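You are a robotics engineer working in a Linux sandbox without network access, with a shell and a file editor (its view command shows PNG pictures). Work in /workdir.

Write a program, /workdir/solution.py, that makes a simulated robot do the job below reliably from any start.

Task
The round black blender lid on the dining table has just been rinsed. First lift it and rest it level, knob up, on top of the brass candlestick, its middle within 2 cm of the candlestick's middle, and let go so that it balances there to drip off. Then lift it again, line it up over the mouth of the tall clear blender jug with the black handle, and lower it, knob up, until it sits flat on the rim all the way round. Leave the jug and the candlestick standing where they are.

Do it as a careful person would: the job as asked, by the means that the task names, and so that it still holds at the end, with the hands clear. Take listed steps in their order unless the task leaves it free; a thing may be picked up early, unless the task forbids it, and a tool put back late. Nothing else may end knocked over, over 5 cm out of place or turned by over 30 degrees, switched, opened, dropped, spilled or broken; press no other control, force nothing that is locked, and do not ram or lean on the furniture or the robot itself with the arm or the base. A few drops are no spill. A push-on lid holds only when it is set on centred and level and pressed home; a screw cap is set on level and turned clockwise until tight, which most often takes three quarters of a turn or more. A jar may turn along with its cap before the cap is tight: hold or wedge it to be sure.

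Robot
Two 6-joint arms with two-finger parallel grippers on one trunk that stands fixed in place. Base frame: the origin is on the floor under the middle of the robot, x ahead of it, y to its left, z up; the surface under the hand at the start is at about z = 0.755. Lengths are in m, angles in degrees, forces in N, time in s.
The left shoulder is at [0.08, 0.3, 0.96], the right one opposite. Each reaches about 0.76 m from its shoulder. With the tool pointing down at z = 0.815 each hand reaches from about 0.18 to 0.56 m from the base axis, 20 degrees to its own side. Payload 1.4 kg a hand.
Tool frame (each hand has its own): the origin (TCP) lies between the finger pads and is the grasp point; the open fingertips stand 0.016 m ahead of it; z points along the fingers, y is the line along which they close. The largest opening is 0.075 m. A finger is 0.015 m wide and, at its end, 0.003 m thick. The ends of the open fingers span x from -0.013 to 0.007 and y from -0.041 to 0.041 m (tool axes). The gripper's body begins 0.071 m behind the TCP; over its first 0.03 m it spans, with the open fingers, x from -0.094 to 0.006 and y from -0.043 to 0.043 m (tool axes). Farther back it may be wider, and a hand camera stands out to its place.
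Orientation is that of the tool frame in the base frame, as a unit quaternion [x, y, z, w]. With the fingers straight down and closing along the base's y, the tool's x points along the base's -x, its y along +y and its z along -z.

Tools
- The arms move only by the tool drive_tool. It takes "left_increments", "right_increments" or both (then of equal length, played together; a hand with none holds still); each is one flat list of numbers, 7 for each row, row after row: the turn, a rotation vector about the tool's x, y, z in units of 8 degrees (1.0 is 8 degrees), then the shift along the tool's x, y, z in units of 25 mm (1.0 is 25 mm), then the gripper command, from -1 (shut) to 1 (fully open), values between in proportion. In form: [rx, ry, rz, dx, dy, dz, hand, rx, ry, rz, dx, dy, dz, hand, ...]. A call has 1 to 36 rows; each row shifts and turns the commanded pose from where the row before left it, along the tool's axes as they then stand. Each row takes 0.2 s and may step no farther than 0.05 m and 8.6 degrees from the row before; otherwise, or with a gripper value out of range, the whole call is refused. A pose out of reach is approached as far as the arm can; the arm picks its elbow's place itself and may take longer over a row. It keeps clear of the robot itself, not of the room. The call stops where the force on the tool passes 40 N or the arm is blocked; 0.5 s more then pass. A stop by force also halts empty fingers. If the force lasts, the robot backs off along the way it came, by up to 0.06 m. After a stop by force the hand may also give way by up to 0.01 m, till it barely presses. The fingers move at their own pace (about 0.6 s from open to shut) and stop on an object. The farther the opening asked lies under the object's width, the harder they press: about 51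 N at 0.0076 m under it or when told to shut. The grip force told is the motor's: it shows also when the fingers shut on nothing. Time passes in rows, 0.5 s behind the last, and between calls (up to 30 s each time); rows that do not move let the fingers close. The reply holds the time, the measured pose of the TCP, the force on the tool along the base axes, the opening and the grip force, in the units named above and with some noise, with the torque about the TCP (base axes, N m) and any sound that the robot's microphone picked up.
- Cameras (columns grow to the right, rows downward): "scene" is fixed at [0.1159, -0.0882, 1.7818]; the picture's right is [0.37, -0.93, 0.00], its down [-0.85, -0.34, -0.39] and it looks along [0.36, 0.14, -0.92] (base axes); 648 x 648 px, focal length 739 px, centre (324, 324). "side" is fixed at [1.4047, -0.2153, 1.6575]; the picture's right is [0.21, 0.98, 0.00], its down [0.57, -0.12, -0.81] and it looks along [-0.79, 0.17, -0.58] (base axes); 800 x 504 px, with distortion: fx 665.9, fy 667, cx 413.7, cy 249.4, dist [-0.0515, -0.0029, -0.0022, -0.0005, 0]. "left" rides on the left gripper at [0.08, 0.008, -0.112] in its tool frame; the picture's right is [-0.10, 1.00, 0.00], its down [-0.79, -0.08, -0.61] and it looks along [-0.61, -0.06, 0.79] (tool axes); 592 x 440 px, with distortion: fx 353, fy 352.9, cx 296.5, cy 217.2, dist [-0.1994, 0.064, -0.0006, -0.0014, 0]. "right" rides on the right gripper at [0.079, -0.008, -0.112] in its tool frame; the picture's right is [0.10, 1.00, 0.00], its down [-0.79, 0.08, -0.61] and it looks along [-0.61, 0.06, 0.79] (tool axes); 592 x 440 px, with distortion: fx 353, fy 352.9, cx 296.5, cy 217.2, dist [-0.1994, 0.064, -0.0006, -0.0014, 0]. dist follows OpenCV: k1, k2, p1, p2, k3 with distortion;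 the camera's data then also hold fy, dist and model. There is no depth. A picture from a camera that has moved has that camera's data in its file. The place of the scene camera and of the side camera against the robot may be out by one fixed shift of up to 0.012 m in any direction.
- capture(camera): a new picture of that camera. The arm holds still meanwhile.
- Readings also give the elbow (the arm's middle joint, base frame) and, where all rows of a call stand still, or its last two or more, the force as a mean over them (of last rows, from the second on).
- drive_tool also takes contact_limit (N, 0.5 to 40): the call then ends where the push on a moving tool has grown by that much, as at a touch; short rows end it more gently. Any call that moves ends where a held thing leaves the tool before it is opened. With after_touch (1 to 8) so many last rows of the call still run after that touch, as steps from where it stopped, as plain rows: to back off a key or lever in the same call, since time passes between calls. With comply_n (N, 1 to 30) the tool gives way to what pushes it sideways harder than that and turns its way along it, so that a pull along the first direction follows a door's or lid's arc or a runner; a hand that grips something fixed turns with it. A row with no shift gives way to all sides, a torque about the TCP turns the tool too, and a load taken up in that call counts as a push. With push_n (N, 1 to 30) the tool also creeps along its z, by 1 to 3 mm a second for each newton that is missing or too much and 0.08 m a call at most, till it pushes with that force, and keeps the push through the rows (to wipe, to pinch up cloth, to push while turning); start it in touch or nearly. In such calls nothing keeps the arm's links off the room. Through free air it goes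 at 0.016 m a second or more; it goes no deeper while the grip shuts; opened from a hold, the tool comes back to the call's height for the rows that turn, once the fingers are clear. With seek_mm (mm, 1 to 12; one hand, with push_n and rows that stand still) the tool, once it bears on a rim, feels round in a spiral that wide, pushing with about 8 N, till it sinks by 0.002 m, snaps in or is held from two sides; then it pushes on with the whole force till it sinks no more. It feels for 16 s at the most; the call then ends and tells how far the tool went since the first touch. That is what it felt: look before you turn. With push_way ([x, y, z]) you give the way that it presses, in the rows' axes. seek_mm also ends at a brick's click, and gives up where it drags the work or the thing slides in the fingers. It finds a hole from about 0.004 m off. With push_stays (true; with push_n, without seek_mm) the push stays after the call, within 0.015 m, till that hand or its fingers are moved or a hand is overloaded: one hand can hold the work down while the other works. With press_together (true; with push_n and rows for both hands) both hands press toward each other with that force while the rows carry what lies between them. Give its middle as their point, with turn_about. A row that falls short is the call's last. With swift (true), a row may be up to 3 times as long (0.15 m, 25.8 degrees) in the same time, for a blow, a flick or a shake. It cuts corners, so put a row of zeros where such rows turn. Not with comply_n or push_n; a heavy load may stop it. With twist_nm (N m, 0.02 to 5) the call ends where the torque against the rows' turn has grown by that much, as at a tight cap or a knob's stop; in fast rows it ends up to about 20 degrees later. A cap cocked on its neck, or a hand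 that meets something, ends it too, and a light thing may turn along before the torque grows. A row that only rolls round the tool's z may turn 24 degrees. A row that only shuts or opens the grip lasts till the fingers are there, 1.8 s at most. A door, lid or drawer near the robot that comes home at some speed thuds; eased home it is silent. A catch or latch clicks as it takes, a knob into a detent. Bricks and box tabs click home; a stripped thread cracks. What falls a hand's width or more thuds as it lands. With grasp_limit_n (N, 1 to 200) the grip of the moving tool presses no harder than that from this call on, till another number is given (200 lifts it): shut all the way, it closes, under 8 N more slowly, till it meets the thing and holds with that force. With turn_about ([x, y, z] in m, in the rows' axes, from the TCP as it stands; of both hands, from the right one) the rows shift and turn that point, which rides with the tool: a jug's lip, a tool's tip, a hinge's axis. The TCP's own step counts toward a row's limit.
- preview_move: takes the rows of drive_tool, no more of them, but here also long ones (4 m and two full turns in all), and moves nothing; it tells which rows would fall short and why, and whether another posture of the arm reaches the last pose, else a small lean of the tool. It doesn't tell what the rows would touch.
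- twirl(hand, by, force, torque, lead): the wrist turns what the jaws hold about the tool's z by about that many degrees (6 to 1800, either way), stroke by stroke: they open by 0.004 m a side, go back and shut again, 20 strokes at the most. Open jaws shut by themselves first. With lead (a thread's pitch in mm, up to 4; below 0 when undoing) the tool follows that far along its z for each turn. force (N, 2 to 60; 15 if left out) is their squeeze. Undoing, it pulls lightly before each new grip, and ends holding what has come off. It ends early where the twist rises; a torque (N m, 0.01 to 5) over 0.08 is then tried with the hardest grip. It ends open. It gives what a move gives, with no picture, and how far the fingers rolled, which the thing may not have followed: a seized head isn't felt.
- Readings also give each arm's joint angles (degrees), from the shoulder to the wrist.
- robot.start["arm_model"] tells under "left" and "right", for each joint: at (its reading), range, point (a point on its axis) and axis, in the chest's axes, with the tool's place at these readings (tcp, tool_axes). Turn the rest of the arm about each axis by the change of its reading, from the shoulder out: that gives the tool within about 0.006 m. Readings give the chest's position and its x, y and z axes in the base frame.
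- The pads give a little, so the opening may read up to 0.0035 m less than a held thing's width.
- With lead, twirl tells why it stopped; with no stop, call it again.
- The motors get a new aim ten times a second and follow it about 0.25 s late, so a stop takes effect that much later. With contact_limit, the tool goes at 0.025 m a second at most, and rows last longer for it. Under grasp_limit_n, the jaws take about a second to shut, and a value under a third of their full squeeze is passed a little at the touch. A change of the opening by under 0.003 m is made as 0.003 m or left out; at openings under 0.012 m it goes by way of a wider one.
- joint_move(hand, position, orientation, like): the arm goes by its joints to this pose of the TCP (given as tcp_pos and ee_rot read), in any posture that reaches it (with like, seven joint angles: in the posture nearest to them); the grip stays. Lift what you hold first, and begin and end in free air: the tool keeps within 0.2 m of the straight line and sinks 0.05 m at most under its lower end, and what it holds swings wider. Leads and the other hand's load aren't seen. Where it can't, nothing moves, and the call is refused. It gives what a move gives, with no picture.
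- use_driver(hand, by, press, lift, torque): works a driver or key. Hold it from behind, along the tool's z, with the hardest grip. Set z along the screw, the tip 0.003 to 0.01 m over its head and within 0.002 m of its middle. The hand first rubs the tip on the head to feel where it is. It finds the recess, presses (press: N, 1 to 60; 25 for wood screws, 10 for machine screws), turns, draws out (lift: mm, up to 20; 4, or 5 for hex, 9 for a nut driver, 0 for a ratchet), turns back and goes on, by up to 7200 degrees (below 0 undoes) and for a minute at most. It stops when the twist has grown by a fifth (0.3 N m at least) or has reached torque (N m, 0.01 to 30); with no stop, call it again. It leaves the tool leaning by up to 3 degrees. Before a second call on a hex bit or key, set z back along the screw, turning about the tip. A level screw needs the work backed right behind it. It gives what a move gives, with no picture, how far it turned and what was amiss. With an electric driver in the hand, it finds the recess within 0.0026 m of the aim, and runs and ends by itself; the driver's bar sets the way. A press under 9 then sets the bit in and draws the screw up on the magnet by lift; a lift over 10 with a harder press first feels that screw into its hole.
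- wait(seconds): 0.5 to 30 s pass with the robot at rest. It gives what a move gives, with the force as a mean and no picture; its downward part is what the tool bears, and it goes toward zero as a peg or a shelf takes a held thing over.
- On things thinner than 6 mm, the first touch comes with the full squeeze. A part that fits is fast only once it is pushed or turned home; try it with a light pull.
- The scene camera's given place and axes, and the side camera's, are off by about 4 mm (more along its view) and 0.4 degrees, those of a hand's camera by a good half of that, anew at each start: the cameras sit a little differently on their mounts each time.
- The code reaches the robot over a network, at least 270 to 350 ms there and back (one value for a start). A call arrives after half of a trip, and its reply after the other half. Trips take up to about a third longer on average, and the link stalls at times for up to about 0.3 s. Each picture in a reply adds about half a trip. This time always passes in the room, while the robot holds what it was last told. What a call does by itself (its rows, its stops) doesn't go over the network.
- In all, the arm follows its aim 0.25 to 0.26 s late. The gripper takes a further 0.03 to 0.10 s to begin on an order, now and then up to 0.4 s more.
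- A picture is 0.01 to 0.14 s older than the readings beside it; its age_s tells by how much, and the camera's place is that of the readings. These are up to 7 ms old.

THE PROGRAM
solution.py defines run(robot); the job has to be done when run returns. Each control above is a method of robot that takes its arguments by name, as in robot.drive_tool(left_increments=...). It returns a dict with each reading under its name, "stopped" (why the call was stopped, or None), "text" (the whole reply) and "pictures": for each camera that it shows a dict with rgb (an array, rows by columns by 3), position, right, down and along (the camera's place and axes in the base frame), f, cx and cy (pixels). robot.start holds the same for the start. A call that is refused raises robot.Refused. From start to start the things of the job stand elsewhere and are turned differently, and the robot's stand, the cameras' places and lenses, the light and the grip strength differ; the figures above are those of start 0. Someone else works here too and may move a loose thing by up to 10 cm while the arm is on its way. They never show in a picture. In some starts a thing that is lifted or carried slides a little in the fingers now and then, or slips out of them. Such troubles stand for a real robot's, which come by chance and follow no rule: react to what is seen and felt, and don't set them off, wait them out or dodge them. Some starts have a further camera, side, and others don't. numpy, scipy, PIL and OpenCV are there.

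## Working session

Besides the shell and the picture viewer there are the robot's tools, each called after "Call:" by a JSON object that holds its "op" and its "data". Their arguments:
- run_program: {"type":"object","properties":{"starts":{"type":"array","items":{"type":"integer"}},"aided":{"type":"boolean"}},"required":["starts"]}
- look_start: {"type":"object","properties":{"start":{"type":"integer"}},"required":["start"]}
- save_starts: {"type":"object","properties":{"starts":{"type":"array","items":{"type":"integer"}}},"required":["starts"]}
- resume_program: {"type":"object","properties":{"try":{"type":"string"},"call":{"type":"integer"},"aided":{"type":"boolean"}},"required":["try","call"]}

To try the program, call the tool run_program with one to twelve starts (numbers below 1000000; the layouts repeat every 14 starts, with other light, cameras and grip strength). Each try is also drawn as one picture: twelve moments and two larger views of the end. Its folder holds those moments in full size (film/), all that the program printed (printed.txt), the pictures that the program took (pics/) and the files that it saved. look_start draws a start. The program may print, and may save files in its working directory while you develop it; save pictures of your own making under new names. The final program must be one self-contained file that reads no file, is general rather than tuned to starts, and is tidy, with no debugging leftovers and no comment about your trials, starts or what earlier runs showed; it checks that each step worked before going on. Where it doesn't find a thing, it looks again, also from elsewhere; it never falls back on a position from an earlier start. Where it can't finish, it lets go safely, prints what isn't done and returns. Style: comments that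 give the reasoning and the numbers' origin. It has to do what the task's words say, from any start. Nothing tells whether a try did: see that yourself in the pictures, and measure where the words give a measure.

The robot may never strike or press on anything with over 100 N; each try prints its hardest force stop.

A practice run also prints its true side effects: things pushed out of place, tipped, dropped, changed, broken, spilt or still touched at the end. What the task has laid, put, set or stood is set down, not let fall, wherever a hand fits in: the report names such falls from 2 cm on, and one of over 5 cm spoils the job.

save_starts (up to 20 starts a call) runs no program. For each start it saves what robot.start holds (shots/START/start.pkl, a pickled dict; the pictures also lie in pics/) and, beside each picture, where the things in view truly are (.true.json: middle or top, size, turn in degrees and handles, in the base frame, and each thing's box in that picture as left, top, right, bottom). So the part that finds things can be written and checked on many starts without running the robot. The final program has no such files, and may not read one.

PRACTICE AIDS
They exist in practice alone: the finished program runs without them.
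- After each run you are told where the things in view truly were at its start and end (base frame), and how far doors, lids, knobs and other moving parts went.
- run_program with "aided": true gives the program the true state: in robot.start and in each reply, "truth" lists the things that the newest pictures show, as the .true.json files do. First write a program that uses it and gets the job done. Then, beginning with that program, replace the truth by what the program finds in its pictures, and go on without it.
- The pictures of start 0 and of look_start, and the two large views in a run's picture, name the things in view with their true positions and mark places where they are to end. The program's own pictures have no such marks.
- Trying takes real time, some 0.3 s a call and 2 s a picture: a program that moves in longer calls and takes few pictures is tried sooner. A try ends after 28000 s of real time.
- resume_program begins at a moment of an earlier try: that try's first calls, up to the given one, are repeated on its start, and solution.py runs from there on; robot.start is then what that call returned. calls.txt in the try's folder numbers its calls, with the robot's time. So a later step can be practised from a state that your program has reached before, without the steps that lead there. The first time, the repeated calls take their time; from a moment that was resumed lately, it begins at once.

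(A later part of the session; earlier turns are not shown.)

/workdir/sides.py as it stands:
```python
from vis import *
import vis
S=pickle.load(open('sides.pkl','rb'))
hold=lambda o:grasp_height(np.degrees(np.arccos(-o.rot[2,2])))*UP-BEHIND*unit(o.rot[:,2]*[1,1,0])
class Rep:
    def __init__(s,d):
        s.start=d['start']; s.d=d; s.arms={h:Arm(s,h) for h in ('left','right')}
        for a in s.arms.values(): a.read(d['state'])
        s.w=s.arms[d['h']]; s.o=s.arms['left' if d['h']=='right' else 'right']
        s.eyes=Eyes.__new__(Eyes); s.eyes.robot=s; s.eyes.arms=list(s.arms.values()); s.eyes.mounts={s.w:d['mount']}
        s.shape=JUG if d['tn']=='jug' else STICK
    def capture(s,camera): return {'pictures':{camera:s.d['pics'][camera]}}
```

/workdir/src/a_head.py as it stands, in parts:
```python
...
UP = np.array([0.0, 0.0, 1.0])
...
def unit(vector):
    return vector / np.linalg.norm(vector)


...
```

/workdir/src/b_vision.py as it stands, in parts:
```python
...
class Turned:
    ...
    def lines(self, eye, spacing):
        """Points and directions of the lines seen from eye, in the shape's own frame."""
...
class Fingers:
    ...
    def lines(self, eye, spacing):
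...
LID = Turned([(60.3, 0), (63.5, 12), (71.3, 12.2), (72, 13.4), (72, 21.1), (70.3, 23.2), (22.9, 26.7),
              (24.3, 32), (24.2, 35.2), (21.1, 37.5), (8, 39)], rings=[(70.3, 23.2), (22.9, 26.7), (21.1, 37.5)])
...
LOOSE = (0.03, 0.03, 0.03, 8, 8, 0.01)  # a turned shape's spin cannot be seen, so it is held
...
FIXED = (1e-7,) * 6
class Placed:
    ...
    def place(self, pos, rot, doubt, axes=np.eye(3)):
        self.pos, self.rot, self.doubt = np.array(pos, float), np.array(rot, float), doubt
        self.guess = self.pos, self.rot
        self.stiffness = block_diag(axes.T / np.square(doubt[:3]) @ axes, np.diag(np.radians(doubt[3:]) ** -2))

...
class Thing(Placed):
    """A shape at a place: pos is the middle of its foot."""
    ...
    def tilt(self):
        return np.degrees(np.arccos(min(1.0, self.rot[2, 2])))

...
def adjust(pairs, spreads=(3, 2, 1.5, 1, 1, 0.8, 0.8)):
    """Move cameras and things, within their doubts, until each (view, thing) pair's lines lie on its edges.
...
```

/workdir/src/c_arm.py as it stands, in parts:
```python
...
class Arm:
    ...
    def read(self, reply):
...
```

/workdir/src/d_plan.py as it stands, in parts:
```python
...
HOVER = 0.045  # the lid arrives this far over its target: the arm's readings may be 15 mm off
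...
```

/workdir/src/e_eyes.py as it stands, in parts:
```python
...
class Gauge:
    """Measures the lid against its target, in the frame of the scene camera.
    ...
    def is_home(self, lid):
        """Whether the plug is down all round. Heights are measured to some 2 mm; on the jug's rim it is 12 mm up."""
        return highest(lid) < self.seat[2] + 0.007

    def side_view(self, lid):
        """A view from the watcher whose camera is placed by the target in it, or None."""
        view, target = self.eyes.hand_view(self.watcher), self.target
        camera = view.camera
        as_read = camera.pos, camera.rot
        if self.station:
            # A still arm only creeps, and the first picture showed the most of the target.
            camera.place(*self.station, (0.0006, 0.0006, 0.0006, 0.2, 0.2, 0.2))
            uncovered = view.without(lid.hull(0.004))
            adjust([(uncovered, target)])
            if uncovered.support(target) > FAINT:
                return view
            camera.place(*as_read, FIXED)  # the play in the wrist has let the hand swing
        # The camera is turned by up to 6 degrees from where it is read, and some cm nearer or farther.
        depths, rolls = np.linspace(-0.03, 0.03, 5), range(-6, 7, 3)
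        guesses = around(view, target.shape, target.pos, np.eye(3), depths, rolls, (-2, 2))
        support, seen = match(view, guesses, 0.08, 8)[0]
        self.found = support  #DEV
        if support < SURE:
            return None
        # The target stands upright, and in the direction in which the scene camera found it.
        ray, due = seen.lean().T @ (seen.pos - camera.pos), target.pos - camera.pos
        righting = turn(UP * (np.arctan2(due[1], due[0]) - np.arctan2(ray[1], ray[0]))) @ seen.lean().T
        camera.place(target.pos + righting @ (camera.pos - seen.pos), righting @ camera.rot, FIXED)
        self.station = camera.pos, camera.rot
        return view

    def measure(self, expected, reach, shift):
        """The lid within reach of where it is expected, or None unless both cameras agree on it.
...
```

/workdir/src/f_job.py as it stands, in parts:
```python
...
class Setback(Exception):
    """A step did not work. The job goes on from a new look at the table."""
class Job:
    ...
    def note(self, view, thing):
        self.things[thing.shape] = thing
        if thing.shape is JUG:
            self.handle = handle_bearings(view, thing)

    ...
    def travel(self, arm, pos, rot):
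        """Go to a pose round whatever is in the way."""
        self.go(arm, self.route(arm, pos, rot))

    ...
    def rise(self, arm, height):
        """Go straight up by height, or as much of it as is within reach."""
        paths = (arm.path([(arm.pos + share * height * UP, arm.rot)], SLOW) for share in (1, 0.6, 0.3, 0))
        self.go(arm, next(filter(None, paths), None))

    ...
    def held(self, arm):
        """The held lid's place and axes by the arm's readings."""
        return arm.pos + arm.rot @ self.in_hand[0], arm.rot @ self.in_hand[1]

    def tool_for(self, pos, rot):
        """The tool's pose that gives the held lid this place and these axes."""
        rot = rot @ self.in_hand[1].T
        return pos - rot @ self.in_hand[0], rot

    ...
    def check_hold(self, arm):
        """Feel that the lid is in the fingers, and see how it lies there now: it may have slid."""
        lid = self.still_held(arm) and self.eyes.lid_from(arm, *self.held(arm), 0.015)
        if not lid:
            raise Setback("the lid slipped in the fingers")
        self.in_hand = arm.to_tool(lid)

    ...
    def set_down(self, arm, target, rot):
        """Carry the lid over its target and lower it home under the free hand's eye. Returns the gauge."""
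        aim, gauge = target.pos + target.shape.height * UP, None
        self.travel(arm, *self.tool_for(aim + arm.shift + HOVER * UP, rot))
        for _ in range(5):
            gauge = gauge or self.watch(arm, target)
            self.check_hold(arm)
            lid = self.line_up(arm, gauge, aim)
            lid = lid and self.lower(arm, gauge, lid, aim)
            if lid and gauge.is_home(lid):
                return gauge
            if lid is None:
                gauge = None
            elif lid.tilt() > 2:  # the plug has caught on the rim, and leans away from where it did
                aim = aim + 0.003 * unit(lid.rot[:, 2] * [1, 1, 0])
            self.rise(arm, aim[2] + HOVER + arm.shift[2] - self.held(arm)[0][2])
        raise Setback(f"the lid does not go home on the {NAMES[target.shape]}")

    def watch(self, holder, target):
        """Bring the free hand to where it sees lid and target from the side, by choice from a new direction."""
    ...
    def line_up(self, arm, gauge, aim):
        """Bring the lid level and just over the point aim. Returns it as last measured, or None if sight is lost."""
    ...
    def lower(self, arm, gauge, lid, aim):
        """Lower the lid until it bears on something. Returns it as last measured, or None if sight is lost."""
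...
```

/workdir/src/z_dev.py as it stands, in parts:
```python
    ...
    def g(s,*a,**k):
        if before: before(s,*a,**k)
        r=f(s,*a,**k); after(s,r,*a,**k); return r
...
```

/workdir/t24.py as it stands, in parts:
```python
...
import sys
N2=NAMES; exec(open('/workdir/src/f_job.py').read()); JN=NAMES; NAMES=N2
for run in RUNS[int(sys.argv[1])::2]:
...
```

```bash
cd /workdir && python - <<'EOF'
p='src/e_eyes.py'; s=open(p).read()
a='''        camera.place(target.pos + righting @ (camera.pos - seen.pos), righting @ camera.rot, FIXED)
        self.station = camera.pos, camera.rot
'''
b='''        pos = target.pos + righting @ (camera.pos - seen.pos)
        # Faint glass tells poorly from how high it is seen. The arm's reading does, to some 3 mm.
        camera.place(pos, righting @ camera.rot, (0.03, 0.03, HZ, 8, 8, 8))
        camera.guess = np.r_[pos[:2], as_read[0][2]], camera.rot
        adjust([(view, target)], SP)
        self.station = camera.pos, camera.rot
'''
assert a in s; s=s.replace(a,b); open(p,'w').write(s)
EOF
cat > t36.py <<'EOF'
from sides import *
import sys
for MODE in sys.argv[2:]:
  vis.HZ,vis.SP=eval(MODE)
  rng=np.random.default_rng(0); rows=[]; t0=time.time()
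  for d in S:
    if d['tn']!=sys.argv[1]: continue
    R=Rep(d); G=Gauge(R.eyes,R.w,Thing(R.shape,d['tp'],FIXED)); ex=Thing(LID,d['tp']+d['d']+rng.normal(0,.002,3),LOOSE,d['lr'])
    lid=G.measure(ex,.014,R.o.pos-hold(R.o)-ex.pos)
    e=(lid.pos-d['tp']-d['d'])*1000 if lid else np.full(3,np.nan); rows.append([G.found,*e,lid.tilt()-d['tilt'] if lid else np.nan])
    if not lid or abs(e[2])>2.8 or np.hypot(*e[:2])>3.5 or (d['run'],d['k'])==('015_start28',65): print('  ',d['run'],d['k'],np.round(rows[-1],2))
  r=np.array(rows); print(MODE,len(r),'mean',np.nanmean(r[:,1:],0),'rms',np.sqrt(np.nanmean(r[:,1:]**2,0)),'%.1fs'%((time.time()-t0)/len(r)),flush=True)
EOF
export OMP_NUM_THREADS=1; time (python t36.py jug ".003,(3,2,1.5,1,1,.8,.8)" ".0015,(2,1.5,1,1,.8)" > o0.txt & python t36.py jug ".002,(3,2,1.5,1,1,.8,.8)" ".003,(1.5,1,1,.8)" > o1.txt; wait); cat o0.txt o1.txt
```

```text
   008_start3 56 [ 0.52  3.04  3.25 -1.91  0.79]
   009_start6 90 [ 0.55  5.47 -0.4  -1.06  0.15]
   011_start5 74 [ 0.51  4.    0.25 -1.91  1.76]
   011_start8 61 [ 0.55  1.24  0.48 -3.21  0.36]
   015_start28 65 [0.46 1.92 0.34 0.73 0.71]
   015_start30 80 [ 0.55  2.09  3.68 -2.93  1.06]
.003,(3,2,1.5,1,1,.8,.8) 45 mean [ 1.01  0.59 -0.96  0.39] rms [1.75 1.32 1.48 0.69] 2.0s
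   008_start3 56 [ 0.52  1.4   5.19 -2.92  0.  ]
   011_start5 74 [ 0.51  3.55  0.42 -1.66  1.58]
   011_start8 61 [ 0.55  1.24  0.48 -3.19  0.37]
   015_start28 65 [0.46 1.84 0.33 0.44 0.68]
   015_start30 80 [ 0.55  2.06  3.69 -2.95  1.04]
.0015,(2,1.5,1,1,.8) 45 mean [ 0.9   0.61 -0.94  0.38] rms [1.55 1.46 1.5  0.69] 2.0s
   008_start3 56 [ 0.52  3.07  3.23 -1.97  0.8 ]
   011_start5 74 [ 0.51  3.91  0.25 -1.68  1.77]
   011_start8 61 [ 0.55  1.24  0.48 -3.2   0.37]
   015_start28 65 [0.46 1.76 0.26 0.43 0.68]
   015_start30 80 [ 0.55  2.09  3.67 -2.93  1.05]
.002,(3,2,1.5,1,1,.8,.8) 45 mean [ 0.94  0.58 -0.93  0.4 ] rms [1.6  1.32 1.49 0.7 ] 2.0s
   008_start3 56 [ 0.52  2.96  3.27 -1.8   0.79]
   009_start6 90 [ 0.55  5.43 -0.4  -1.07  0.13]
   011_start8 61 [ 0.55  1.24  0.49 -3.21  0.36]
   015_start28 65 [0.46 2.32 0.49 1.23 0.78]
   015_start30 80 [ 0.55  2.04  3.71 -2.95  1.03]
.003,(1.5,1,1,.8) 45 mean [ 1.04  0.63 -0.99  0.39] rms [1.75 1.29 1.49 0.68] 2.0s
real	2m59.982s
user	5m52.750s
sys	0m0.897s
```

```bash
cd /workdir && python - <<'EOF'
p='src/e_eyes.py'; s=open(p).read()
s=s.replace("(0.03, 0.03, HZ, 8, 8, 8)","(0.03, 0.03, 0.002, 8, 8, 8)").replace("adjust([(view, target)], SP)","adjust([(view, target)])").replace("The arm's reading does, to some 3 mm.","The arm's reading tells it to 2 or 3 mm.")
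open(p,'w').write(s)
p='src/f_job.py'; s=open(p).read()
a=s[s.index('        aim, gauge = target.pos + target.shape.height * UP, None'):s.index('        raise Setback(f"the lid does not go home')]
b='''        top, gauge = target.pos + target.shape.height * UP, None
        self.travel(arm, *self.tool_for(top + arm.shift + HOVER * UP, rot))
        for attempt in range(6):
            if gauge is None or attempt % 2 == 0:  # after two failures the view itself may be at fault
                gauge, aim = self.watch(arm, target), top
            self.check_hold(arm)
            lid = self.line_up(arm, gauge, aim)
            lid = lid and self.lower(arm, gauge, lid, aim)
            if lid and gauge.is_home(lid):
                return gauge
            if lid is None:
                gauge = None
            elif lid.tilt() > 2:  # the plug has caught on the rim, and leans away from where it did
                aim = aim + 0.003 * unit(lid.rot[:, 2] * [1, 1, 0])
            self.rise(arm, top[2] + HOVER + arm.shift[2] - self.held(arm)[0][2])
'''
s=s.replace(a,b); open(p,'w').write(s)
EOF
sed -i 's/  vis.HZ,vis.SP=eval(MODE)//' t36.py; export OMP_NUM_THREADS=1; python t36.py candlestick now; ./build.sh dev
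```

```text
now 48 mean [-0.22  0.25  0.95  0.19] rms [0.73 1.26 1.15 0.47] 2.0s
1308 ../solution.py
```

Call:
{"op": "run_program", "data": {"starts": [28,32,33,34,35,36,37,38,39,40,41,42], "aided": true}}

```text
start 28: the program ran to its end; ended at 170 s after 86 calls; force stops 0; side effects: none; picture: runs/016_start28/film.png
truly, at the start (base frame, m): blender lid middle [0.513, -0.194, 0.774], turned 35.0 degrees; brass candlestick middle [0.457, 0.251, 0.797], turned -169.0 degrees; blender jug middle [0.55, 0.035, 0.858], turned -66.0 degrees
truly, at the end (base frame, m): blender lid middle [0.542, 0.058, 0.967], turned 53.0 degrees; brass candlestick middle [0.457, 0.251, 0.797], turned -169.0 degrees; blender jug middle [0.55, 0.035, 0.858], turned -66.0 degrees
on candlestick [4.0, 1.0, 84.5] 0
on jug [1.8, 1.1, 192.5] 0

start 32: the program ran to its end; ended at 163 s after 86 calls; force stops 0; side effects: none; picture: runs/016_start32/film.png
truly, at the start (base frame, m): blender lid middle [0.442, -0.171, 0.774], turned -95.0 degrees; brass candlestick middle [0.443, 0.198, 0.797], turned 118.0 degrees; blender jug middle [0.652, 0.066, 0.858], turned 88.0 degrees
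truly, at the end (base frame, m): blender lid middle [0.652, 0.041, 0.967], turned -53.0 degrees; brass candlestick middle [0.443, 0.198, 0.797], turned 118.0 degrees; blender jug middle [0.652, 0.066, 0.858], turned 88.0 degrees
on candlestick [1.0, 0.0, 84.5] 0
on jug [0.8, -1.0, 192.5] 0

start 33: the program ran to its end; ended at 204 s after 110 calls; force stops 0; side effects: none; picture: runs/016_start33/film.png
truly, at the start (base frame, m): blender lid middle [0.481, -0.209, 0.774], turned -156.0 degrees; brass candlestick middle [0.459, 0.068, 0.797], turned -148.0 degrees; blender jug middle [0.649, 0.016, 0.858], turned -51.0 degrees
truly, at the end (base frame, m): blender lid middle [0.632, 0.036, 0.967], turned -121.0 degrees; brass candlestick middle [0.459, 0.068, 0.797], turned -148.0 degrees; blender jug middle [0.649, 0.016, 0.858], turned -51.0 degrees
on candlestick [1.0, 0.0, 84.5] 0
setback 60 110s the hand does not find its way round the knob
on candlestick [1.0, 0.0, 84.5] 0
on jug [-1.9, 1.3, 192.5] 0

start 34: the program ran to its end; ended at 157 s after 82 calls; force stops 0; side effects: none; picture: runs/016_start34/film.png
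truly, at the start (base frame, m): blender lid middle [0.553, -0.204, 0.774], turned 74.0 degrees; brass candlestick middle [0.432, 0.133, 0.797], turned -113.0 degrees; blender jug middle [0.606, -0.002, 0.858], turned -8.0 degrees
truly, at the end (base frame, m): blender lid middle [0.583, 0.001, 0.967], turned 109.0 degrees; brass candlestick middle [0.432, 0.133, 0.797], turned -113.0 degrees; blender jug middle [0.606, -0.002, 0.858], turned -8.0 degrees
on candlestick [0.0, 0.0, 84.5] 0
on jug [0.8, -0.3, 192.5] 0

start 35: the program ran to its end; ended at 159 s after 85 calls; force stops 0; side effects: none; picture: runs/016_start35/film.png
truly, at the start (base frame, m): blender lid middle [0.606, -0.109, 0.774], turned -164.0 degrees; brass candlestick middle [0.415, -0.003, 0.797], turned 150.0 degrees; blender jug middle [0.611, 0.198, 0.858], turned 41.0 degrees
truly, at the end (base frame, m): blender lid middle [0.594, 0.181, 0.967], turned -117.0 degrees; brass candlestick middle [0.415, -0.003, 0.797], turned 150.0 degrees; blender jug middle [0.611, 0.198, 0.858], turned 41.0 degrees
on candlestick [1.0, 1.0, 84.5] 0
on jug [1.1, -1.3, 192.5] 0

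start 36: the program ran to its end; ended at 182 s after 91 calls; force stops 0; side effects: none; picture: runs/016_start36/film.png
truly, at the start (base frame, m): blender lid middle [0.526, -0.226, 0.774], turned -102.0 degrees; brass candlestick middle [0.393, 0.086, 0.797], turned 155.0 degrees; blender jug middle [0.598, 0.084, 0.858], turned 173.0 degrees; sparkling water jug middle [0.837, 0.21, 0.82], turned 30.0 degrees
truly, at the end (base frame, m): blender lid middle [0.625, 0.082, 0.967], turned -43.0 degrees; brass candlestick middle [0.393, 0.086, 0.797], turned 155.0 degrees; blender jug middle [0.598, 0.084, 0.858], turned 173.0 degrees
setback 8 18s the hand does not find its way round the knob
on candlestick [3.0, 0.0, 84.5] 0
on jug [3.2, 0.9, 192.5] 0

start 37: the program ran to its end; ended at 173 s after 98 calls; force stops 0; side effects: none; picture: runs/016_start37/film.png
truly, at the start (base frame, m): blender lid middle [0.497, -0.187, 0.774], turned 107.0 degrees; brass candlestick middle [0.459, 0.153, 0.797], turned 97.0 degrees; blender jug middle [0.66, 0.26, 0.858], turned 80.0 degrees
truly, at the end (base frame, m): blender lid middle [0.659, 0.235, 0.967], turned 162.0 degrees; brass candlestick middle [0.459, 0.153, 0.797], turned 97.0 degrees; blender jug middle [0.66, 0.26, 0.858], turned 80.0 degrees
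setback 5 12s things keep being moved
on candlestick [2.0, 2.0, 84.5] 0
on jug [3.2, -1.4, 192.5] 0

start 38: the program ran to its end; ended at 172 s after 94 calls; force stops 0; side effects: none; picture: runs/016_start38/film.png
truly, at the start (base frame, m): blender lid middle [0.583, -0.1, 0.774], turned -1.0 degrees; brass candlestick middle [0.485, 0.213, 0.797], turned 96.0 degrees; blender jug middle [0.667, 0.153, 0.858], turned 98.0 degrees
truly, at the end (base frame, m): blender lid middle [0.669, 0.127, 0.967], turned 23.0 degrees; brass candlestick middle [0.485, 0.213, 0.797], turned 96.0 degrees; blender jug middle [0.667, 0.153, 0.858], turned 98.0 degrees
on candlestick [2.0, 0.0, 84.5] 0
on jug [-1.3, -2.2, 192.5] 0

start 39: the program ran to its end; ended at 178 s after 95 calls; force stops 0; side effects: none; picture: runs/016_start39/film.png
truly, at the start (base frame, m): blender lid middle [0.506, -0.148, 0.774], turned -119.0 degrees; brass candlestick middle [0.368, 0.206, 0.797], turned 58.0 degrees; blender jug middle [0.566, 0.236, 0.858], turned 25.0 degrees
truly, at the end (base frame, m): blender lid middle [0.546, 0.225, 0.967], turned -51.0 degrees; brass candlestick middle [0.368, 0.206, 0.797], turned 58.0 degrees; blender jug middle [0.566, 0.237, 0.858], turned 25.0 degrees
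on candlestick [0.0, -1.0, 84.5] 0
on jug [1.8, -1.9, 192.5] 0

start 40: the program ran to its end; ended at 172 s after 94 calls; force stops 0; side effects: none; picture: runs/016_start40/film.png
truly, at the start (base frame, m): blender lid middle [0.617, -0.105, 0.774], turned 31.0 degrees; brass candlestick middle [0.438, 0.113, 0.797], turned -52.0 degrees; blender jug middle [0.632, 0.152, 0.858], turned 167.0 degrees
truly, at the end (base frame, m): blender lid middle [0.656, 0.147, 0.967], turned 71.0 degrees; brass candlestick middle [0.438, 0.113, 0.797], turned -52.0 degrees; blender jug middle [0.632, 0.152, 0.858], turned 167.0 degrees
on candlestick [2.0, 0.0, 84.5] 0
on jug [0.6, 0.4, 192.5] 0

start 41: the program ran to its end; ended at 161 s after 82 calls; force stops 0; side effects: none; picture: runs/016_start41/film.png
truly, at the start (base frame, m): blender lid middle [0.573, -0.15, 0.774], turned 86.0 degrees; brass candlestick middle [0.419, 0.21, 0.797], turned 16.0 degrees; blender jug middle [0.63, 0.2, 0.858], turned 29.0 degrees
truly, at the end (base frame, m): blender lid middle [0.606, 0.188, 0.967], turned 147.0 degrees; brass candlestick middle [0.419, 0.21, 0.797], turned 16.0 degrees; blender jug middle [0.63, 0.2, 0.858], turned 29.0 degrees
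on candlestick [0.0, 0.0, 84.5] 0
on jug [-3.0, -0.4, 192.5] 0

start 42: the program ran to its end; ended at 161 s after 86 calls; force stops 0; side effects: none; picture: runs/016_start42/film.png
truly, at the start (base frame, m): blender lid middle [0.513, -0.194, 0.774], turned 35.0 degrees; brass candlestick middle [0.457, 0.251, 0.797], turned -169.0 degrees; blender jug middle [0.55, 0.035, 0.858], turned -66.0 degrees
truly, at the end (base frame, m): blender lid middle [0.541, 0.056, 0.967], turned 54.0 degrees; brass candlestick middle [0.457, 0.251, 0.797], turned -169.0 degrees; blender jug middle [0.55, 0.035, 0.858], turned -66.0 degrees
on candlestick [3.0, 0.0, 84.5] 0
on jug [0.8, -0.9, 192.5] 0
```

```bash
cd /workdir && grep -v "note [cj]" runs/016_start33/lines.txt | awk '$1>=38 && $1<=80' | cut -c1-170; python - <<'EOF'
import glob,re,numpy as np
own=[];g=[];new=[];note={}
for f in sorted(glob.glob('/workdir/runs/01[56]_*/lines.txt')):
    for l in open(f):
        w=l.split()
        if w[2]=='own': own.append((float(w[4]),f[14:25],w[0]))
        if w[2]=='gauge': 
            g.append((float(w[3]),float(w[4]),f[14:25],w[0]))
            if ' new ' in l: new.append((float(w[w.index('new')+1]),f[14:25],w[0]))
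        if w[2]=='gauge:': print(f,l)
        if w[2]=='note': note.setdefault(w[3],[]).append((float(w[4]),f[14:25],w[0]))
        if 'SOUND' in l: print(f[14:25],l[:150])
print(sorted(own)[:14]); print(sorted(g)[:8]); print(sorted(g,key=lambda x:x[1])[:8]); print(sorted(new)[:6])
for k in note: print(k,sorted(note[k])[:6])
EOF
```

```text
38 76s   travel left err [-0.3, -0.6, 0.7] [0.0, -0.4, -0.1] F [-0.7, -2.3, -1.6]
39 76s note lid 0.52 [0.454, 0.077, 0.84] err [-5.7, 8.8, 0.5] 
39 76s SURVEY under candlestick
39 76s PLAN [0.45, 0.08, 0.84] [0.63, 0.04, 0.96] ('left', 59, -30, -24, 0, 0)
40 83s   travel left err [0.8, -2.2, -0.1] [-0.0, 0.1, -0.1] F [0.5, 1.6, 3.0]
42 83s own left 0.61 tcp [-102.4, 8.8, 69.4] th 57.9 roll -3.7 dev [5.3, -9.9, 3.6] w 0.075 true [0.46, 0.068, 0.84] 0
43 89s   step left err [-0.5, 0.6, 0.2] [-0.2, 0.1, -0.0] F [-4.3, 3.1, -0.3]
44 89s own left 0.55 tcp [-8.7, -3.3, 70.6] th 58.6 roll -0.8 dev [2.9, 3.1, 1.7] w 0.075 true [0.46, 0.068, 0.84] 0
45 92s   step left err [0.3, 0.4, 0.7] [0.3, 0.3, 0.4] F [-0.2, 0.3, 2.3]
46 92s own left 0.65 tcp [-5.1, -1.7, 52.1] th 58.2 roll 0.6 dev [0.2, 2.0, 0.5] w 0.075 true [0.46, 0.068, 0.84] 0
47 95s   step left err [-1.0, -0.9, -0.2] [0.0, 0.1, -0.3] F [0.5, -1.1, 3.0]
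48 95s own left 0.58 tcp [-9.1, -0.7, 43.8] th 59.5 roll 1.0 dev [1.1, -1.5, -2.3] w 0.075 true [0.46, 0.068, 0.84] 0
49 97s   step left err [0.1, 1.2, -2.2] [0.3, -0.4, 0.1] F [-0.9, -1.0, -3.3]
50 97s own left 0.62 tcp [-2.9, 0.4, 48.1] th 58.1 roll 0.1 dev [-1.5, 1.7, 1.5] w 0.075 true [0.46, 0.068, 0.84] 0
51 100s   step left err [2.0, -2.3, 4.3] [-0.6, -0.6, -0.1] F [3.9, -2.2, -0.3]
52 100s own left 0.63 tcp [-3.9, 0.1, 55.3] th 59.0 roll -0.3 dev [0.2, -1.0, 0.8] w 0.075 true [0.46, 0.068, 0.84] 0
53 102s   step left err [-2.6, 0.6, -3.1] [0.3, 0.7, -0.2] F [-0.9, 2.5, 2.8]
54 102s own left 0.59 tcp [-11.2, 1.2, 40.3] th 59.2 roll 0.2 dev [0.4, -3.1, -1.9] w 0.075 true [0.46, 0.068, 0.84] 0
55 105s   step left err [-0.0, -1.4, 0.0] [-0.2, -0.1, -0.3] F [0.0, -0.1, -3.1]
56 105s own left 0.64 tcp [-2.6, -3.0, 49.8] th 58.1 roll -0.5 dev [-0.5, 2.4, 2.2] w 0.075 true [0.46, 0.068, 0.84] 0
57 108s   step left err [0.9, 2.0, -0.0] [-0.1, -0.1, 0.2] F [3.6, -3.3, -1.5]
58 108s own left 0.63 tcp [-6.2, 0.6, 51.8] th 58.3 roll -0.1 dev [0.8, 1.5, 0.1] w 0.075 true [0.46, 0.068, 0.84] 0
59 110s   step left err [-0.7, -1.0, 0.3] [-0.1, -0.0, -0.2] F [-1.5, 1.1, 3.5]
60 110s own left 0.58 tcp [-8.7, 1.3, 44.3] th 59.8 roll 0.1 dev [0.0, -3.1, -2.4] w 0.075 true [0.46, 0.068, 0.84] 0
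60 110s SETBACK the hand does not find its way round the knob
62 115s LET GO
63 120s   travel left err [-0.9, 1.7, 0.1] [0.2, 0.7, -0.2] F [-0.1, -1.4, -0.3]
64 120s note lid 0.52 [0.454, 0.077, 0.84] err [-5.7, 8.8, 0.5] 
64 120s SURVEY under candlestick
64 120s PLAN [0.45, 0.08, 0.84] [0.63, 0.04, 0.96] ('left', 59, -30, -24, 0, 0)
65 127s   travel left err [-2.5, 0.7, -0.6] [-0.3, 0.3, -0.1] F [0.2, 1.9, 3.2]
67 127s own left 0.63 tcp [-106.5, 9.8, 68.9] th 58.0 roll -4.2 dev [4.9, -9.8, 3.5] w 0.075 true [0.46, 0.068, 0.84] 0
68 133s   step left err [-0.0, -0.5, -0.5] [-0.4, 0.0, 0.3] F [-2.6, 3.1, 0.4]
69 133s own left 0.56 tcp [-7.8, -3.8, 69.9] th 58.9 roll -0.7 dev [2.5, 2.8, 1.7] w 0.075 true [0.46, 0.068, 0.84] 0
70 136s   step left err [-0.5, 1.1, 0.9] [0.2, -0.0, -0.1] F [0.9, -1.2, 1.6]
71 136s own left 0.64 tcp [-6.2, -1.9, 52.5] th 58.6 roll 0.6 dev [0.7, 2.3, 0.3] w 0.075 true [0.46, 0.068, 0.84] 0
72 139s   step left err [0.6, -1.6, 0.9] [0.0, -0.0, 0.2] F [0.0, -1.8, 2.7]
73 139s own left 0.57 tcp [-7.5, -0.3, 45.1] th 60.1 roll 1.0 dev [1.1, -1.5, -2.6] w 0.075 true [0.46, 0.068, 0.84] 0
74 141s   step left err [0.9, 0.8, -1.2] [0.1, -0.3, -0.3] F [-1.7, -0.5, 3.7]
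75 141s own left 0.61 tcp [-5.1, 1.4, 40.3] th 59.7 roll 1.4 dev [-0.4, -0.4, 0.0] w 0.075 true [0.46, 0.068, 0.84] 0
80 149s own left 0.64 tcp [-4.9, 0.1, 40.3] th 59.8 roll 1.4 dev [0.4, 1.3, 0.1] w 0.0506 true [0.458, 0.07, 0.878] 0
80 149s PICKED shift [8.0, -8.3, 1.5]
[(0.12, '015_start22', '8'), (0.13, '016_start36', '8'), (0.15, '015_start31', '8'), (0.42, '015_start23', '47'), (0.44, '015_start25', '12'), (0.44, '016_start39', '58'), (0.45, '015_start20', '12'), (0.45, '016_start37', '53'), (0.45, '016_start39', '60'), (0.45, '016_start41', '12'), (0.46, '015_start21', '6'), (0.46, '016_start39', '12'), (0.47, '015_start21', '14'), (0.47, '015_start22', '51')]
[(0.38, 0.65, '015_start22', '42'), (0.38, 0.69, '016_start32', '66'), (0.38, 0.7, '016_start33', '99'), (0.38, 0.74, '016_start32', '69'), (0.39, 0.64, '016_start40', '38'), (0.39, 0.73, '015_start26', '42'), (0.4, 0.66, '016_start36', '39'), (0.4, 0.67, '016_start36', '42')]
[(0.5, 0.49, '015_start23', '27'), (0.57, 0.5, '015_start23', '24'), (0.49, 0.53, '016_start37', '36'), (0.47, 0.54, '016_start37', '42'), (0.46, 0.55, '015_start23', '33'), (0.5, 0.55, '015_start25', '24'), (0.54, 0.56, '016_start37', '30'), (0.49, 0.57, '015_start23', '30')]
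[(0.44, '015_start21', '62'), (0.45, '015_start23', '65'), (0.45, '016_start33', '87'), (0.45, '016_start37', '69'), (0.46, '015_start28', '66'), (0.46, '015_start31', '77')]
lid [(0.41, '016_start36', '91'), (0.44, '016_start38', '41'), (0.44, '016_start38', '94'), (0.45, '016_start36', '48'), (0.46, '015_start22', '100'), (0.46, '015_start24', '5')]
candlestick [(0.59, '016_start39', '3'), (0.6, '015_start27', '49'), (0.6, '016_start37', '3'), (0.61, '015_start27', '144'), (0.61, '015_start27', '27'), (0.61, '015_start27', '3')]
jug [(0.44, '016_start37', '7'), (0.45, '016_start37', '3'), (0.45, '016_start37', '48'), (0.46, '016_start36', '3'), (0.46, '016_start39', '3'), (0.46, '016_start39', '51')]
```

```bash
cd /workdir; cat build.sh; wc -l src/*; cat src/a_head* src/b_vision*
```

```text
#!/bin/bash
# build.sh dev [fault file] | final
cd /workdir/src
if [ "$1" = dev ]; then cat a_head.py b_vision.py c_arm.py d_plan.py e_eyes.py f_job.py dev_log.py z_dev.py $2 > ../solution.py
else cat a_head.py b_vision.py c_arm.py d_plan.py e_eyes.py f_job.py | grep -v '#DEV$' > ../solution.py; fi
python -m py_compile ../solution.py && wc -l ../solution.py
   35 src/a_head.py
   89 src/aided_task.py
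  339 src/b_vision.py
  163 src/c_arm.py
  127 src/d_plan.py
   24 src/dev_log.py
  149 src/e_eyes.py
  414 src/f_job.py
   83 src/fault1.py
   57 src/z_dev.py
 1480 total
"""Rest the blender lid on the brass candlestick, then seat it on the blender jug."""
import contextlib
import copy
import itertools

import cv2
import numpy as np
from scipy.linalg import block_diag
from scipy.spatial.transform import Rotation

UP = np.array([0.0, 0.0, 1.0])
TABLE = 0.755  # height of the table top, from the task


def turn(vector):
    """Rotation matrix of a rotation vector in radians."""
    return cv2.Rodrigues(np.asarray(vector, float))[0]


def turn_vector(matrix):
    return Rotation.from_matrix(matrix).as_rotvec()


def unit(vector):
    return vector / np.linalg.norm(vector)


def heading(degrees):
    return np.array([np.cos(np.radians(degrees)), np.sin(np.radians(degrees)), 0.0])


def tool_axes(yaw, tilt):
    """Tool with level jaws whose fingers lean from straight down toward yaw."""
    return Rotation.from_euler("ZY", [yaw, -tilt], degrees=True).as_matrix() @ np.diag([-1.0, 1.0, -1.0])


# ---------------------------------------------------------------- shapes

class Turned:
    """A shape turned on a lathe: its profile (radius, height) in mm from the foot upward.

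    Rings are circles that show as a line even where they are no outline.
    Above the height solid the shape is clear glass and hides nothing.
    """

    def __init__(self, profile, rings=(), solid=np.inf):
        self.profile = np.array([(0, profile[0][1]), *profile, (0, profile[-1][1])]) / 1000
        self.rings = np.reshape(rings, (-1, 2)) / 1000
        self.radius, self.height = self.profile.max(axis=0)
        self.solid = min(solid / 1000, self.height)

    def lines(self, eye, spacing):
        """Points and directions of the lines seen from eye, in the shape's own frame."""
        distance, towards = np.hypot(*eye[:2]), np.arctan2(eye[1], eye[0])
        steps = np.diff(self.profile, axis=0)
        normals = steps[:, ::-1] * [1, -1]
        points, directions = [], []

        def add_circle(r, z, faces=None):
            count = int(2 * np.pi * r / spacing) + 4
            angles = np.arange(count) * 2 * np.pi / count
            if faces is not None:  # an edge is an outline where just one of its two faces is seen
                seen = [nr * (distance * np.cos(angles) - r) + nz * (eye[2] - z) > 0 for nr, nz in faces]
                angles = angles[seen[0] != seen[1]]
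            cos, sin = np.cos(angles + towards), np.sin(angles + towards)
            points.append(np.c_[r * cos, r * sin, np.full(len(cos), z)])
            directions.append(np.c_[-sin, cos, np.zeros(len(cos))])

        for r, z in self.rings:
            add_circle(r, z)
        for i, (r, z) in enumerate(self.profile[1:-1], 1):
            convex = steps[i] @ normals[i - 1] < 0
            if convex and not (self.rings == (r, z)).all(axis=1).any():
                add_circle(r, z, normals[i - 1:i + 1])
        for (r, z), (dr, dz), (nr, nz) in zip(self.profile, steps, normals):
            count = round(np.hypot(dr, dz) / spacing)
            cosine = (r * nr - nz * (eye[2] - z)) / (nr * distance) if nr else 1
            if abs(cosine) < 1 and count:  # the two lines along which the view grazes this cone
                for angle in (towards + np.arccos(cosine), towards - np.arccos(cosine)):
                    out = np.array([np.cos(angle), np.sin(angle), 0])
                    along = dr * out + dz * UP
                    points.append(r * out + z * UP + np.outer((np.arange(count) + 0.5) / count, along))
                    directions.append(np.tile(unit(along), (count, 1)))
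        points, directions = np.vstack(points), np.vstack(directions)
        rays = eye - points
        rays /= np.linalg.norm(rays, axis=1)[:, None]
        probes = points[:, None] + np.geomspace(0.002, 2 * self.radius, 24)[:, None] * rays[:, None]
        heights = probes[..., 2]
        radii = np.interp(heights, self.profile[1:-1, 1], self.profile[1:-1, 0])
        inside = (heights > 2e-4) & (heights < self.solid - 2e-4) & (np.hypot(*probes.T[:2]).T < radii - 4e-4)
        return points[~inside.any(axis=1)], directions[~inside.any(axis=1)]


class Fingers:
    """The edges of the open fingers that stand out against the room in a hand's camera (tool frame, mm)."""

    def __init__(self, corners):
        self.corners = np.array(corners) / 1000

    def lines(self, eye, spacing):
        points, directions = [], []
        for side in (-1, 1):
            corners = self.corners * [1, side, 1]
            for start, step in zip(corners, np.diff(corners, axis=0)):
                count = round(np.linalg.norm(step) / spacing) + 1
                points.append(start + np.outer((np.arange(count) + 0.5) / count, step))
                directions.append(np.tile(unit(step), (count, 1)))
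        return np.vstack(points), np.vstack(directions)


LID = Turned([(60.3, 0), (63.5, 12), (71.3, 12.2), (72, 13.4), (72, 21.1), (70.3, 23.2), (22.9, 26.7),
              (24.3, 32), (24.2, 35.2), (21.1, 37.5), (8, 39)], rings=[(70.3, 23.2), (22.9, 26.7), (21.1, 37.5)])
STICK = Turned([(36, 0), (36, 4.6), (11.8, 14), (6.5, 29), (11.6, 39.7), (6.5, 49), (13.2, 61), (13.7, 85)],
               rings=[(36, 4.6), (11.6, 39.7), (13.7, 85)])
JUG = Turned([(50.8, 0), (51, 31.5), (58.5, 50), (61.5, 63), (68, 205)],
             rings=[(29.5, 28), (51, 31.5), (68, 205)], solid=28)
FINGERS = Fingers([(-37.7, 37.5, -31.3), (-17.4, 37.5, 1.2), (-5.1, 37.5, 15), (5.1, 37.5, 15.3), (6.2, 39.8, 14.9),
                   (7.5, 43.7, -13.7), (9.2, 46.9, -26.3)])


# ---------------------------------------------------------------- seeing

LOOSE = (0.03, 0.03, 0.03, 8, 8, 0.01)  # a turned shape's spin cannot be seen, so it is held
STANDING = (0.03, 0.03, 0.0002, 0.02, 0.02, 0.01)
FIXED = (1e-7,) * 6


class Placed:
    """Something with an estimated pose, and the doubt about the first guess at that pose.

    doubt holds standard deviations: m along three axes (the base's unless given), then degrees about the base's.
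    """

    def __init__(self, pos, rot, doubt):
        self.place(pos, rot, doubt)

    def place(self, pos, rot, doubt, axes=np.eye(3)):
        self.pos, self.rot, self.doubt = np.array(pos, float), np.array(rot, float), doubt
        self.guess = self.pos, self.rot
        self.stiffness = block_diag(axes.T / np.square(doubt[:3]) @ axes, np.diag(np.radians(doubt[3:]) ** -2))

    def move(self, step):
        self.pos, self.rot = self.pos + step[:3], turn(step[3:]) @ self.rot

    def drift(self):
        return np.r_[self.pos - self.guess[0], turn_vector(self.rot @ self.guess[1].T)]


class Thing(Placed):
    """A shape at a place: pos is the middle of its foot."""

    def __init__(self, shape, pos, doubt, rot=np.eye(3)):
        super().__init__(pos, rot, doubt)
        self.shape = shape

    def tilt(self):
        return np.degrees(np.arccos(min(1.0, self.rot[2, 2])))

    def lean(self):
        """The shortest turn from upright to this thing's axis."""
        axis = np.cross(UP, self.rot[:, 2])
        return turn(axis / max(np.linalg.norm(axis), 1e-9) * np.radians(self.tilt()))

    def hull(self, grown):
        """Points round the shape, grown on all sides."""
        middle = self.shape.height / 2
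        points = [(r + grown) * heading(angle) + (z + grown * np.sign(z - middle)) * UP
                  for r, z in self.shape.profile for angle in range(0, 360, 20)]
        return self.pos + np.array(points) @ self.rot.T


class Camera(Placed):
    """The camera of a picture. The columns of rot are the picture's right, down and along."""

    def __init__(self, picture, doubt):
        axes = np.array([picture["right"], picture["down"], picture["along"]]).T
        super().__init__(picture["position"], Rotation.from_matrix(axes).as_matrix(), doubt)
        self.focal = np.array([picture["f"], picture.get("fy", picture["f"])])
        self.centre = np.array([picture["cx"], picture["cy"]])
        self.dist = picture.get("dist", np.zeros(5))

    def pixels(self, points):
        local = (points - self.pos) @ self.rot
        flat = local[..., :2] / np.maximum(local[..., 2:], 1e-3)
        x, y = flat[..., 0], flat[..., 1]
        k1, k2, p1, p2, k3 = self.dist
        r2 = x * x + y * y
        bent = flat * (1 + r2 * (k1 + r2 * (k2 + r2 * k3)))[..., None]
        bent += np.stack([2 * p1 * x * y + p2 * (r2 + 2 * x * x), p1 * (r2 + 2 * y * y) + 2 * p2 * x * y], -1)
        return bent * self.focal + self.centre

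    def slopes(self, points):
        """How far each point's pixel moves per metre along x, y and z (points by 2 by 3)."""
        at = self.pixels(points)
        return np.stack([(self.pixels(points + 1e-5 * axis) - at) / 1e-5 for axis in np.eye(3)], axis=-1)


class View:
    """A picture with its edges, and what may hide things in it."""

    def __init__(self, rgb, camera):
        self.rgb, self.camera = np.asarray(rgb, np.float32), camera
        self.covered = np.zeros(self.rgb.shape[:2], np.uint8)  # pixels that are known to show something nearer
        # Brightness, flattened toward white, and two colour ratios: neither shadows on the wood
        # nor highlights on the lid change the ratios, and the glass shows as a loss of colour.
        red, green, blue = cv2.GaussianBlur(self.rgb, (0, 0), 0.7).transpose(2, 0, 1)
        bright = (red + green + blue) / 3
        colours = np.dstack([300 * bright / (bright + 120), 100 * (red - green) / (bright + 40),
                             100 * ((red + green) / 2 - blue) / (bright + 40)])
        self.dx, self.dy = (cv2.Sobel(colours, cv2.CV_32F, *order, scale=1 / 8) for order in ((1, 0), (0, 1)))
        xx, xy, yy = ((a * b).sum(axis=2) for a, b in ((self.dx, self.dx), (self.dx, self.dy), (self.dy, self.dy)))
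        # An edge counts in full once it is well above the picture's grain (its flattest quarter).
        self.faint = 1 + 2 * np.sqrt(np.percentile(xx + yy, 25))
        field = np.dstack([xx - yy, 2 * xy]) / (xx + yy + self.faint ** 2)[..., None]
        self.field = cv2.GaussianBlur(field, (0, 0), 1.3)  # edge directions, as doubled angles

    def pinned(self, point=UP, along=1e-7, across=1e-7):
        """The same view with a camera of its own, which may only shift so far along and across its ray to point."""
        view, camera = copy.copy(self), copy.copy(self.camera)
        axes = np.linalg.svd([point - camera.pos])[2]
        camera.place(camera.pos, camera.rot, (along, across, across, *FIXED[3:]), axes)
        view.camera = camera
        return view

    def coarser(self, shrink):
        """The same view, pinned, with pixels so many times as large."""
        if shrink <= 1:
            return self.pinned()
        camera = self.pinned().camera
        camera.focal, camera.centre = camera.focal / shrink, (camera.centre + 0.5) / shrink - 0.5
        rgb, covered = (cv2.resize(image, None, fx=1 / shrink, fy=1 / shrink, interpolation=cv2.INTER_AREA)
                        for image in (self.rgb, self.covered))
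        view = View(rgb, camera)
        view.covered = covered
        return view

    def without(self, *hulls):
        """The same view, blind to what lies behind these clouds of points."""
        view = copy.copy(self)
        view.covered = self.covered.copy()
        for corners in hulls:
            outline = cv2.convexHull(self.camera.pixels(corners).round().astype(np.int32))
            cv2.fillConvexPoly(view.covered, outline, 1)
            cv2.polylines(view.covered, [outline], True, 1, 5)
        return view

    def outline(self, thing, spacing=3):
        """Visible points on a thing's lines, about spacing pixels apart: in space, as pixels, and their normals."""
        camera = self.camera
        eye = (camera.pos - thing.pos) @ thing.rot
        points, directions = thing.shape.lines(eye, spacing * np.linalg.norm(eye) / camera.focal[0])
        points, directions = thing.pos + points @ thing.rot.T, directions @ thing.rot.T
        at = camera.pixels(points)
        along = (camera.pixels(points + 1e-4 * directions) - at) / 1e-4
        speed = np.linalg.norm(along, axis=1)
        reach = np.linalg.norm(points - camera.pos, axis=1)
        height, width = self.covered.shape
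        keep = (at > 3).all(axis=1) & (at < (width - 4, height - 4)).all(axis=1)
        keep &= speed * reach > 0.2 * camera.focal[0]  # a line along the ray crowds into a few pixels and tells nothing
        column, row = np.clip(at.round(), 0, (width - 1, height - 1)).astype(int).T
        keep &= (self.covered[row, column] == 0) | (reach < 0.125)  # the fingers are no nearer than that
        return points[keep], at[keep], along[keep, ::-1] * [1, -1] / speed[keep, None]

    def edges(self, at, normals, spread):
        """For each point: how far along its normal the best edge lies, and how good it is (0 to 1)."""
        offsets = np.arange(-2.5 * spread - 1, 2.5 * spread + 1.1, 0.5)
        tangents = normals[:, ::-1] * [1, -1]
        dx = dy = 0
        for aside in (-1.2, 0, 1.2):
            probes = (at + aside * tangents)[:, None] + offsets[:, None] * normals[:, None]
            dx, dy = dx + sample(self.dx, probes) / 3, dy + sample(self.dy, probes) / 3
        across, along = (((dx * d[:, :1, None] + dy * d[:, 1:, None]) ** 2).sum(axis=2) for d in (normals, tangents))
        strength = np.sqrt(across)
        before, middle, after = strength[:, :-2], strength[:, 1:-1], strength[:, 2:]
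        good = (across / (across + 8 * along + self.faint ** 2))[:, 1:-1] * ((middle >= before) & (middle > after))
        best = np.argmax(good * middle ** 0.3 * np.exp(-0.5 * (offsets[1:-1] / (1.5 * spread)) ** 2), axis=1)
        before, middle, after, good = (a[np.arange(len(at)), best] for a in (before, middle, after, good))
        between = 0.25 * (after - before) / np.maximum(2 * middle - before - after, 1e-6)
        return offsets[1:-1][best] + np.clip(between, -0.25, 0.25), good

    def support(self, thing):
        """The share of a thing's visible lines that lies on edges; it counts for less if little is visible."""
        _, at, normals = self.outline(thing)
        if len(at) < 15:
            return 0.0
        offsets, good = self.edges(at, normals, 1.0)
        return np.sum(good * np.exp(-0.5 * (offsets / 0.9) ** 2)) / (len(at) + 10)


def sample(image, at):
    at = at.astype(np.float32)
    return cv2.remap(image, at[..., 0], at[..., 1], cv2.INTER_LINEAR, borderMode=cv2.BORDER_REPLICATE)


def adjust(pairs, spreads=(3, 2, 1.5, 1, 1, 0.8, 0.8)):
    """Move cameras and things, within their doubts, until each (view, thing) pair's lines lie on its edges.

    Each round looks for edges within about its spread (pixels) and takes one least-squares step.
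    """
    poses = list({id(pose): pose for view, thing in pairs for pose in (view.camera, thing)}.values())
    slot = {id(pose): slice(6 * i, 6 * i + 6) for i, pose in enumerate(poses)}
    prior = block_diag(*(pose.stiffness for pose in poses))
    for spread in spreads:
        normal = prior.copy()
        pull = -prior @ np.concatenate([pose.drift() for pose in poses])
        for view, thing in pairs:
            points, at, normals = view.outline(thing)
            if len(points) < 15:
                continue
            offsets, good = view.edges(at, normals, spread)
            # Neighbours share their errors, so a whole outline counts as some 30 points of 0.4 pixel each.
            weights = good ** 2 / (1 + (offsets / spread) ** 2) ** 2 * min(1, 30 / len(points)) / 0.4 ** 2
            slope = np.einsum("ni,nij->nj", normals, view.camera.slopes(points))
            jacobian = np.zeros((len(points), len(prior)))
            jacobian[:, slot[id(thing)]] = np.c_[slope, np.cross(points - thing.pos, slope)]
            jacobian[:, slot[id(view.camera)]] = -np.c_[slope, np.cross(points - view.camera.pos, slope)]
            normal += jacobian.T @ (weights[:, None] * jacobian)
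            pull += jacobian.T @ (weights * offsets)
        step = np.linalg.solve(normal, pull)
        for pose in poses:
            pose.move(step[slot[id(pose)]])


def slide(view, guess, reach):
    """Slide a guess by up to reach to where its lines best fit the edges. Returns (score, thing).

    What stands on something slides along the table. Anything else swings round the
    camera, since a hand camera's direction is known much less well than its place.
    """
    camera, thing = view.camera, copy.copy(guess)
    points, at, normals = view.outline(guess, 5)
    if len(points) < 12:
        return 0.0, thing
    ray, standing = guess.pos - camera.pos, guess.doubt[2] < 0.001
    axes = np.eye(3)[:2] if standing else np.linalg.svd([ray])[2][1:] / np.linalg.norm(ray)
    motions = axes if standing else np.cross(axes, points[:, None] - camera.pos)
    step = 2 * np.linalg.norm(ray) / camera.focal[0]  # two pixels
    line = step * np.arange(-int(reach / step) - 1, int(reach / step) + 2)
    shifts = np.stack(np.meshgrid(line, line), axis=-1).reshape(-1, 2)
    field = sample(view.field, at[:, None] + shifts @ (motions @ camera.slopes(points).transpose(0, 2, 1)))
    nx, ny = normals.T
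    scores = (nx * nx - ny * ny) @ field[..., 0] + 2 * nx * ny @ field[..., 1]
    best = shifts[scores.argmax()] @ axes
    thing.move(np.r_[best, 0, 0, 0] if standing else np.r_[turn(best) @ ray - ray, best])
    thing.guess = thing.pos, thing.rot
    return scores.max() / (len(points) + 10), thing


def match(view, guesses, reach, tries=5, rough=100):
    """Slide each guess into place and refine the best ones. Returns distinct (support, thing) pairs, best first.

    A thing that is near is sought in a picture shrunk until it is rough pixels wide, and refined at 200.
    """
    width = 2 * guesses[0].shape.radius * view.camera.focal[0] / np.linalg.norm(guesses[0].pos - view.camera.pos)
    fine, coarse = view.coarser(width / 200), view.coarser(width / rough)
    found = []
    for _, thing in sorted((slide(coarse, guess, reach) for guess in guesses), key=lambda entry: -entry[0])[:tries]:
        adjust([(coarse, thing)], (3, 3, 2, 1.5) if rough < 200 else ())
        adjust([(fine, thing)])
        found.append((fine.support(thing), thing))
    found.sort(key=lambda entry: -entry[0])
    at = view.camera.pixels(np.array([thing.pos for _, thing in found]))
    return [entry for i, entry in enumerate(found) if (np.linalg.norm(at[:i] - at[i], axis=1) > 3).all()]


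def around(view, shape, pos, rot, depths, rolls, pitches):
    """Guesses around an expected pose: nearer and farther, and leaning to either side and to and fro."""
    middle = pos + rot[:, 2] * shape.height / 2
    ray = unit(middle - view.camera.pos)
    guesses = []
    for farther, roll, pitch in itertools.product(depths, rolls, pitches):
        leant = turn(np.radians(roll * ray + pitch * unit(np.cross(ray, UP)))) @ rot
        guesses.append(Thing(shape, middle + farther * ray - leant[:, 2] * shape.height / 2, LOOSE, leant))
    return guesses
```

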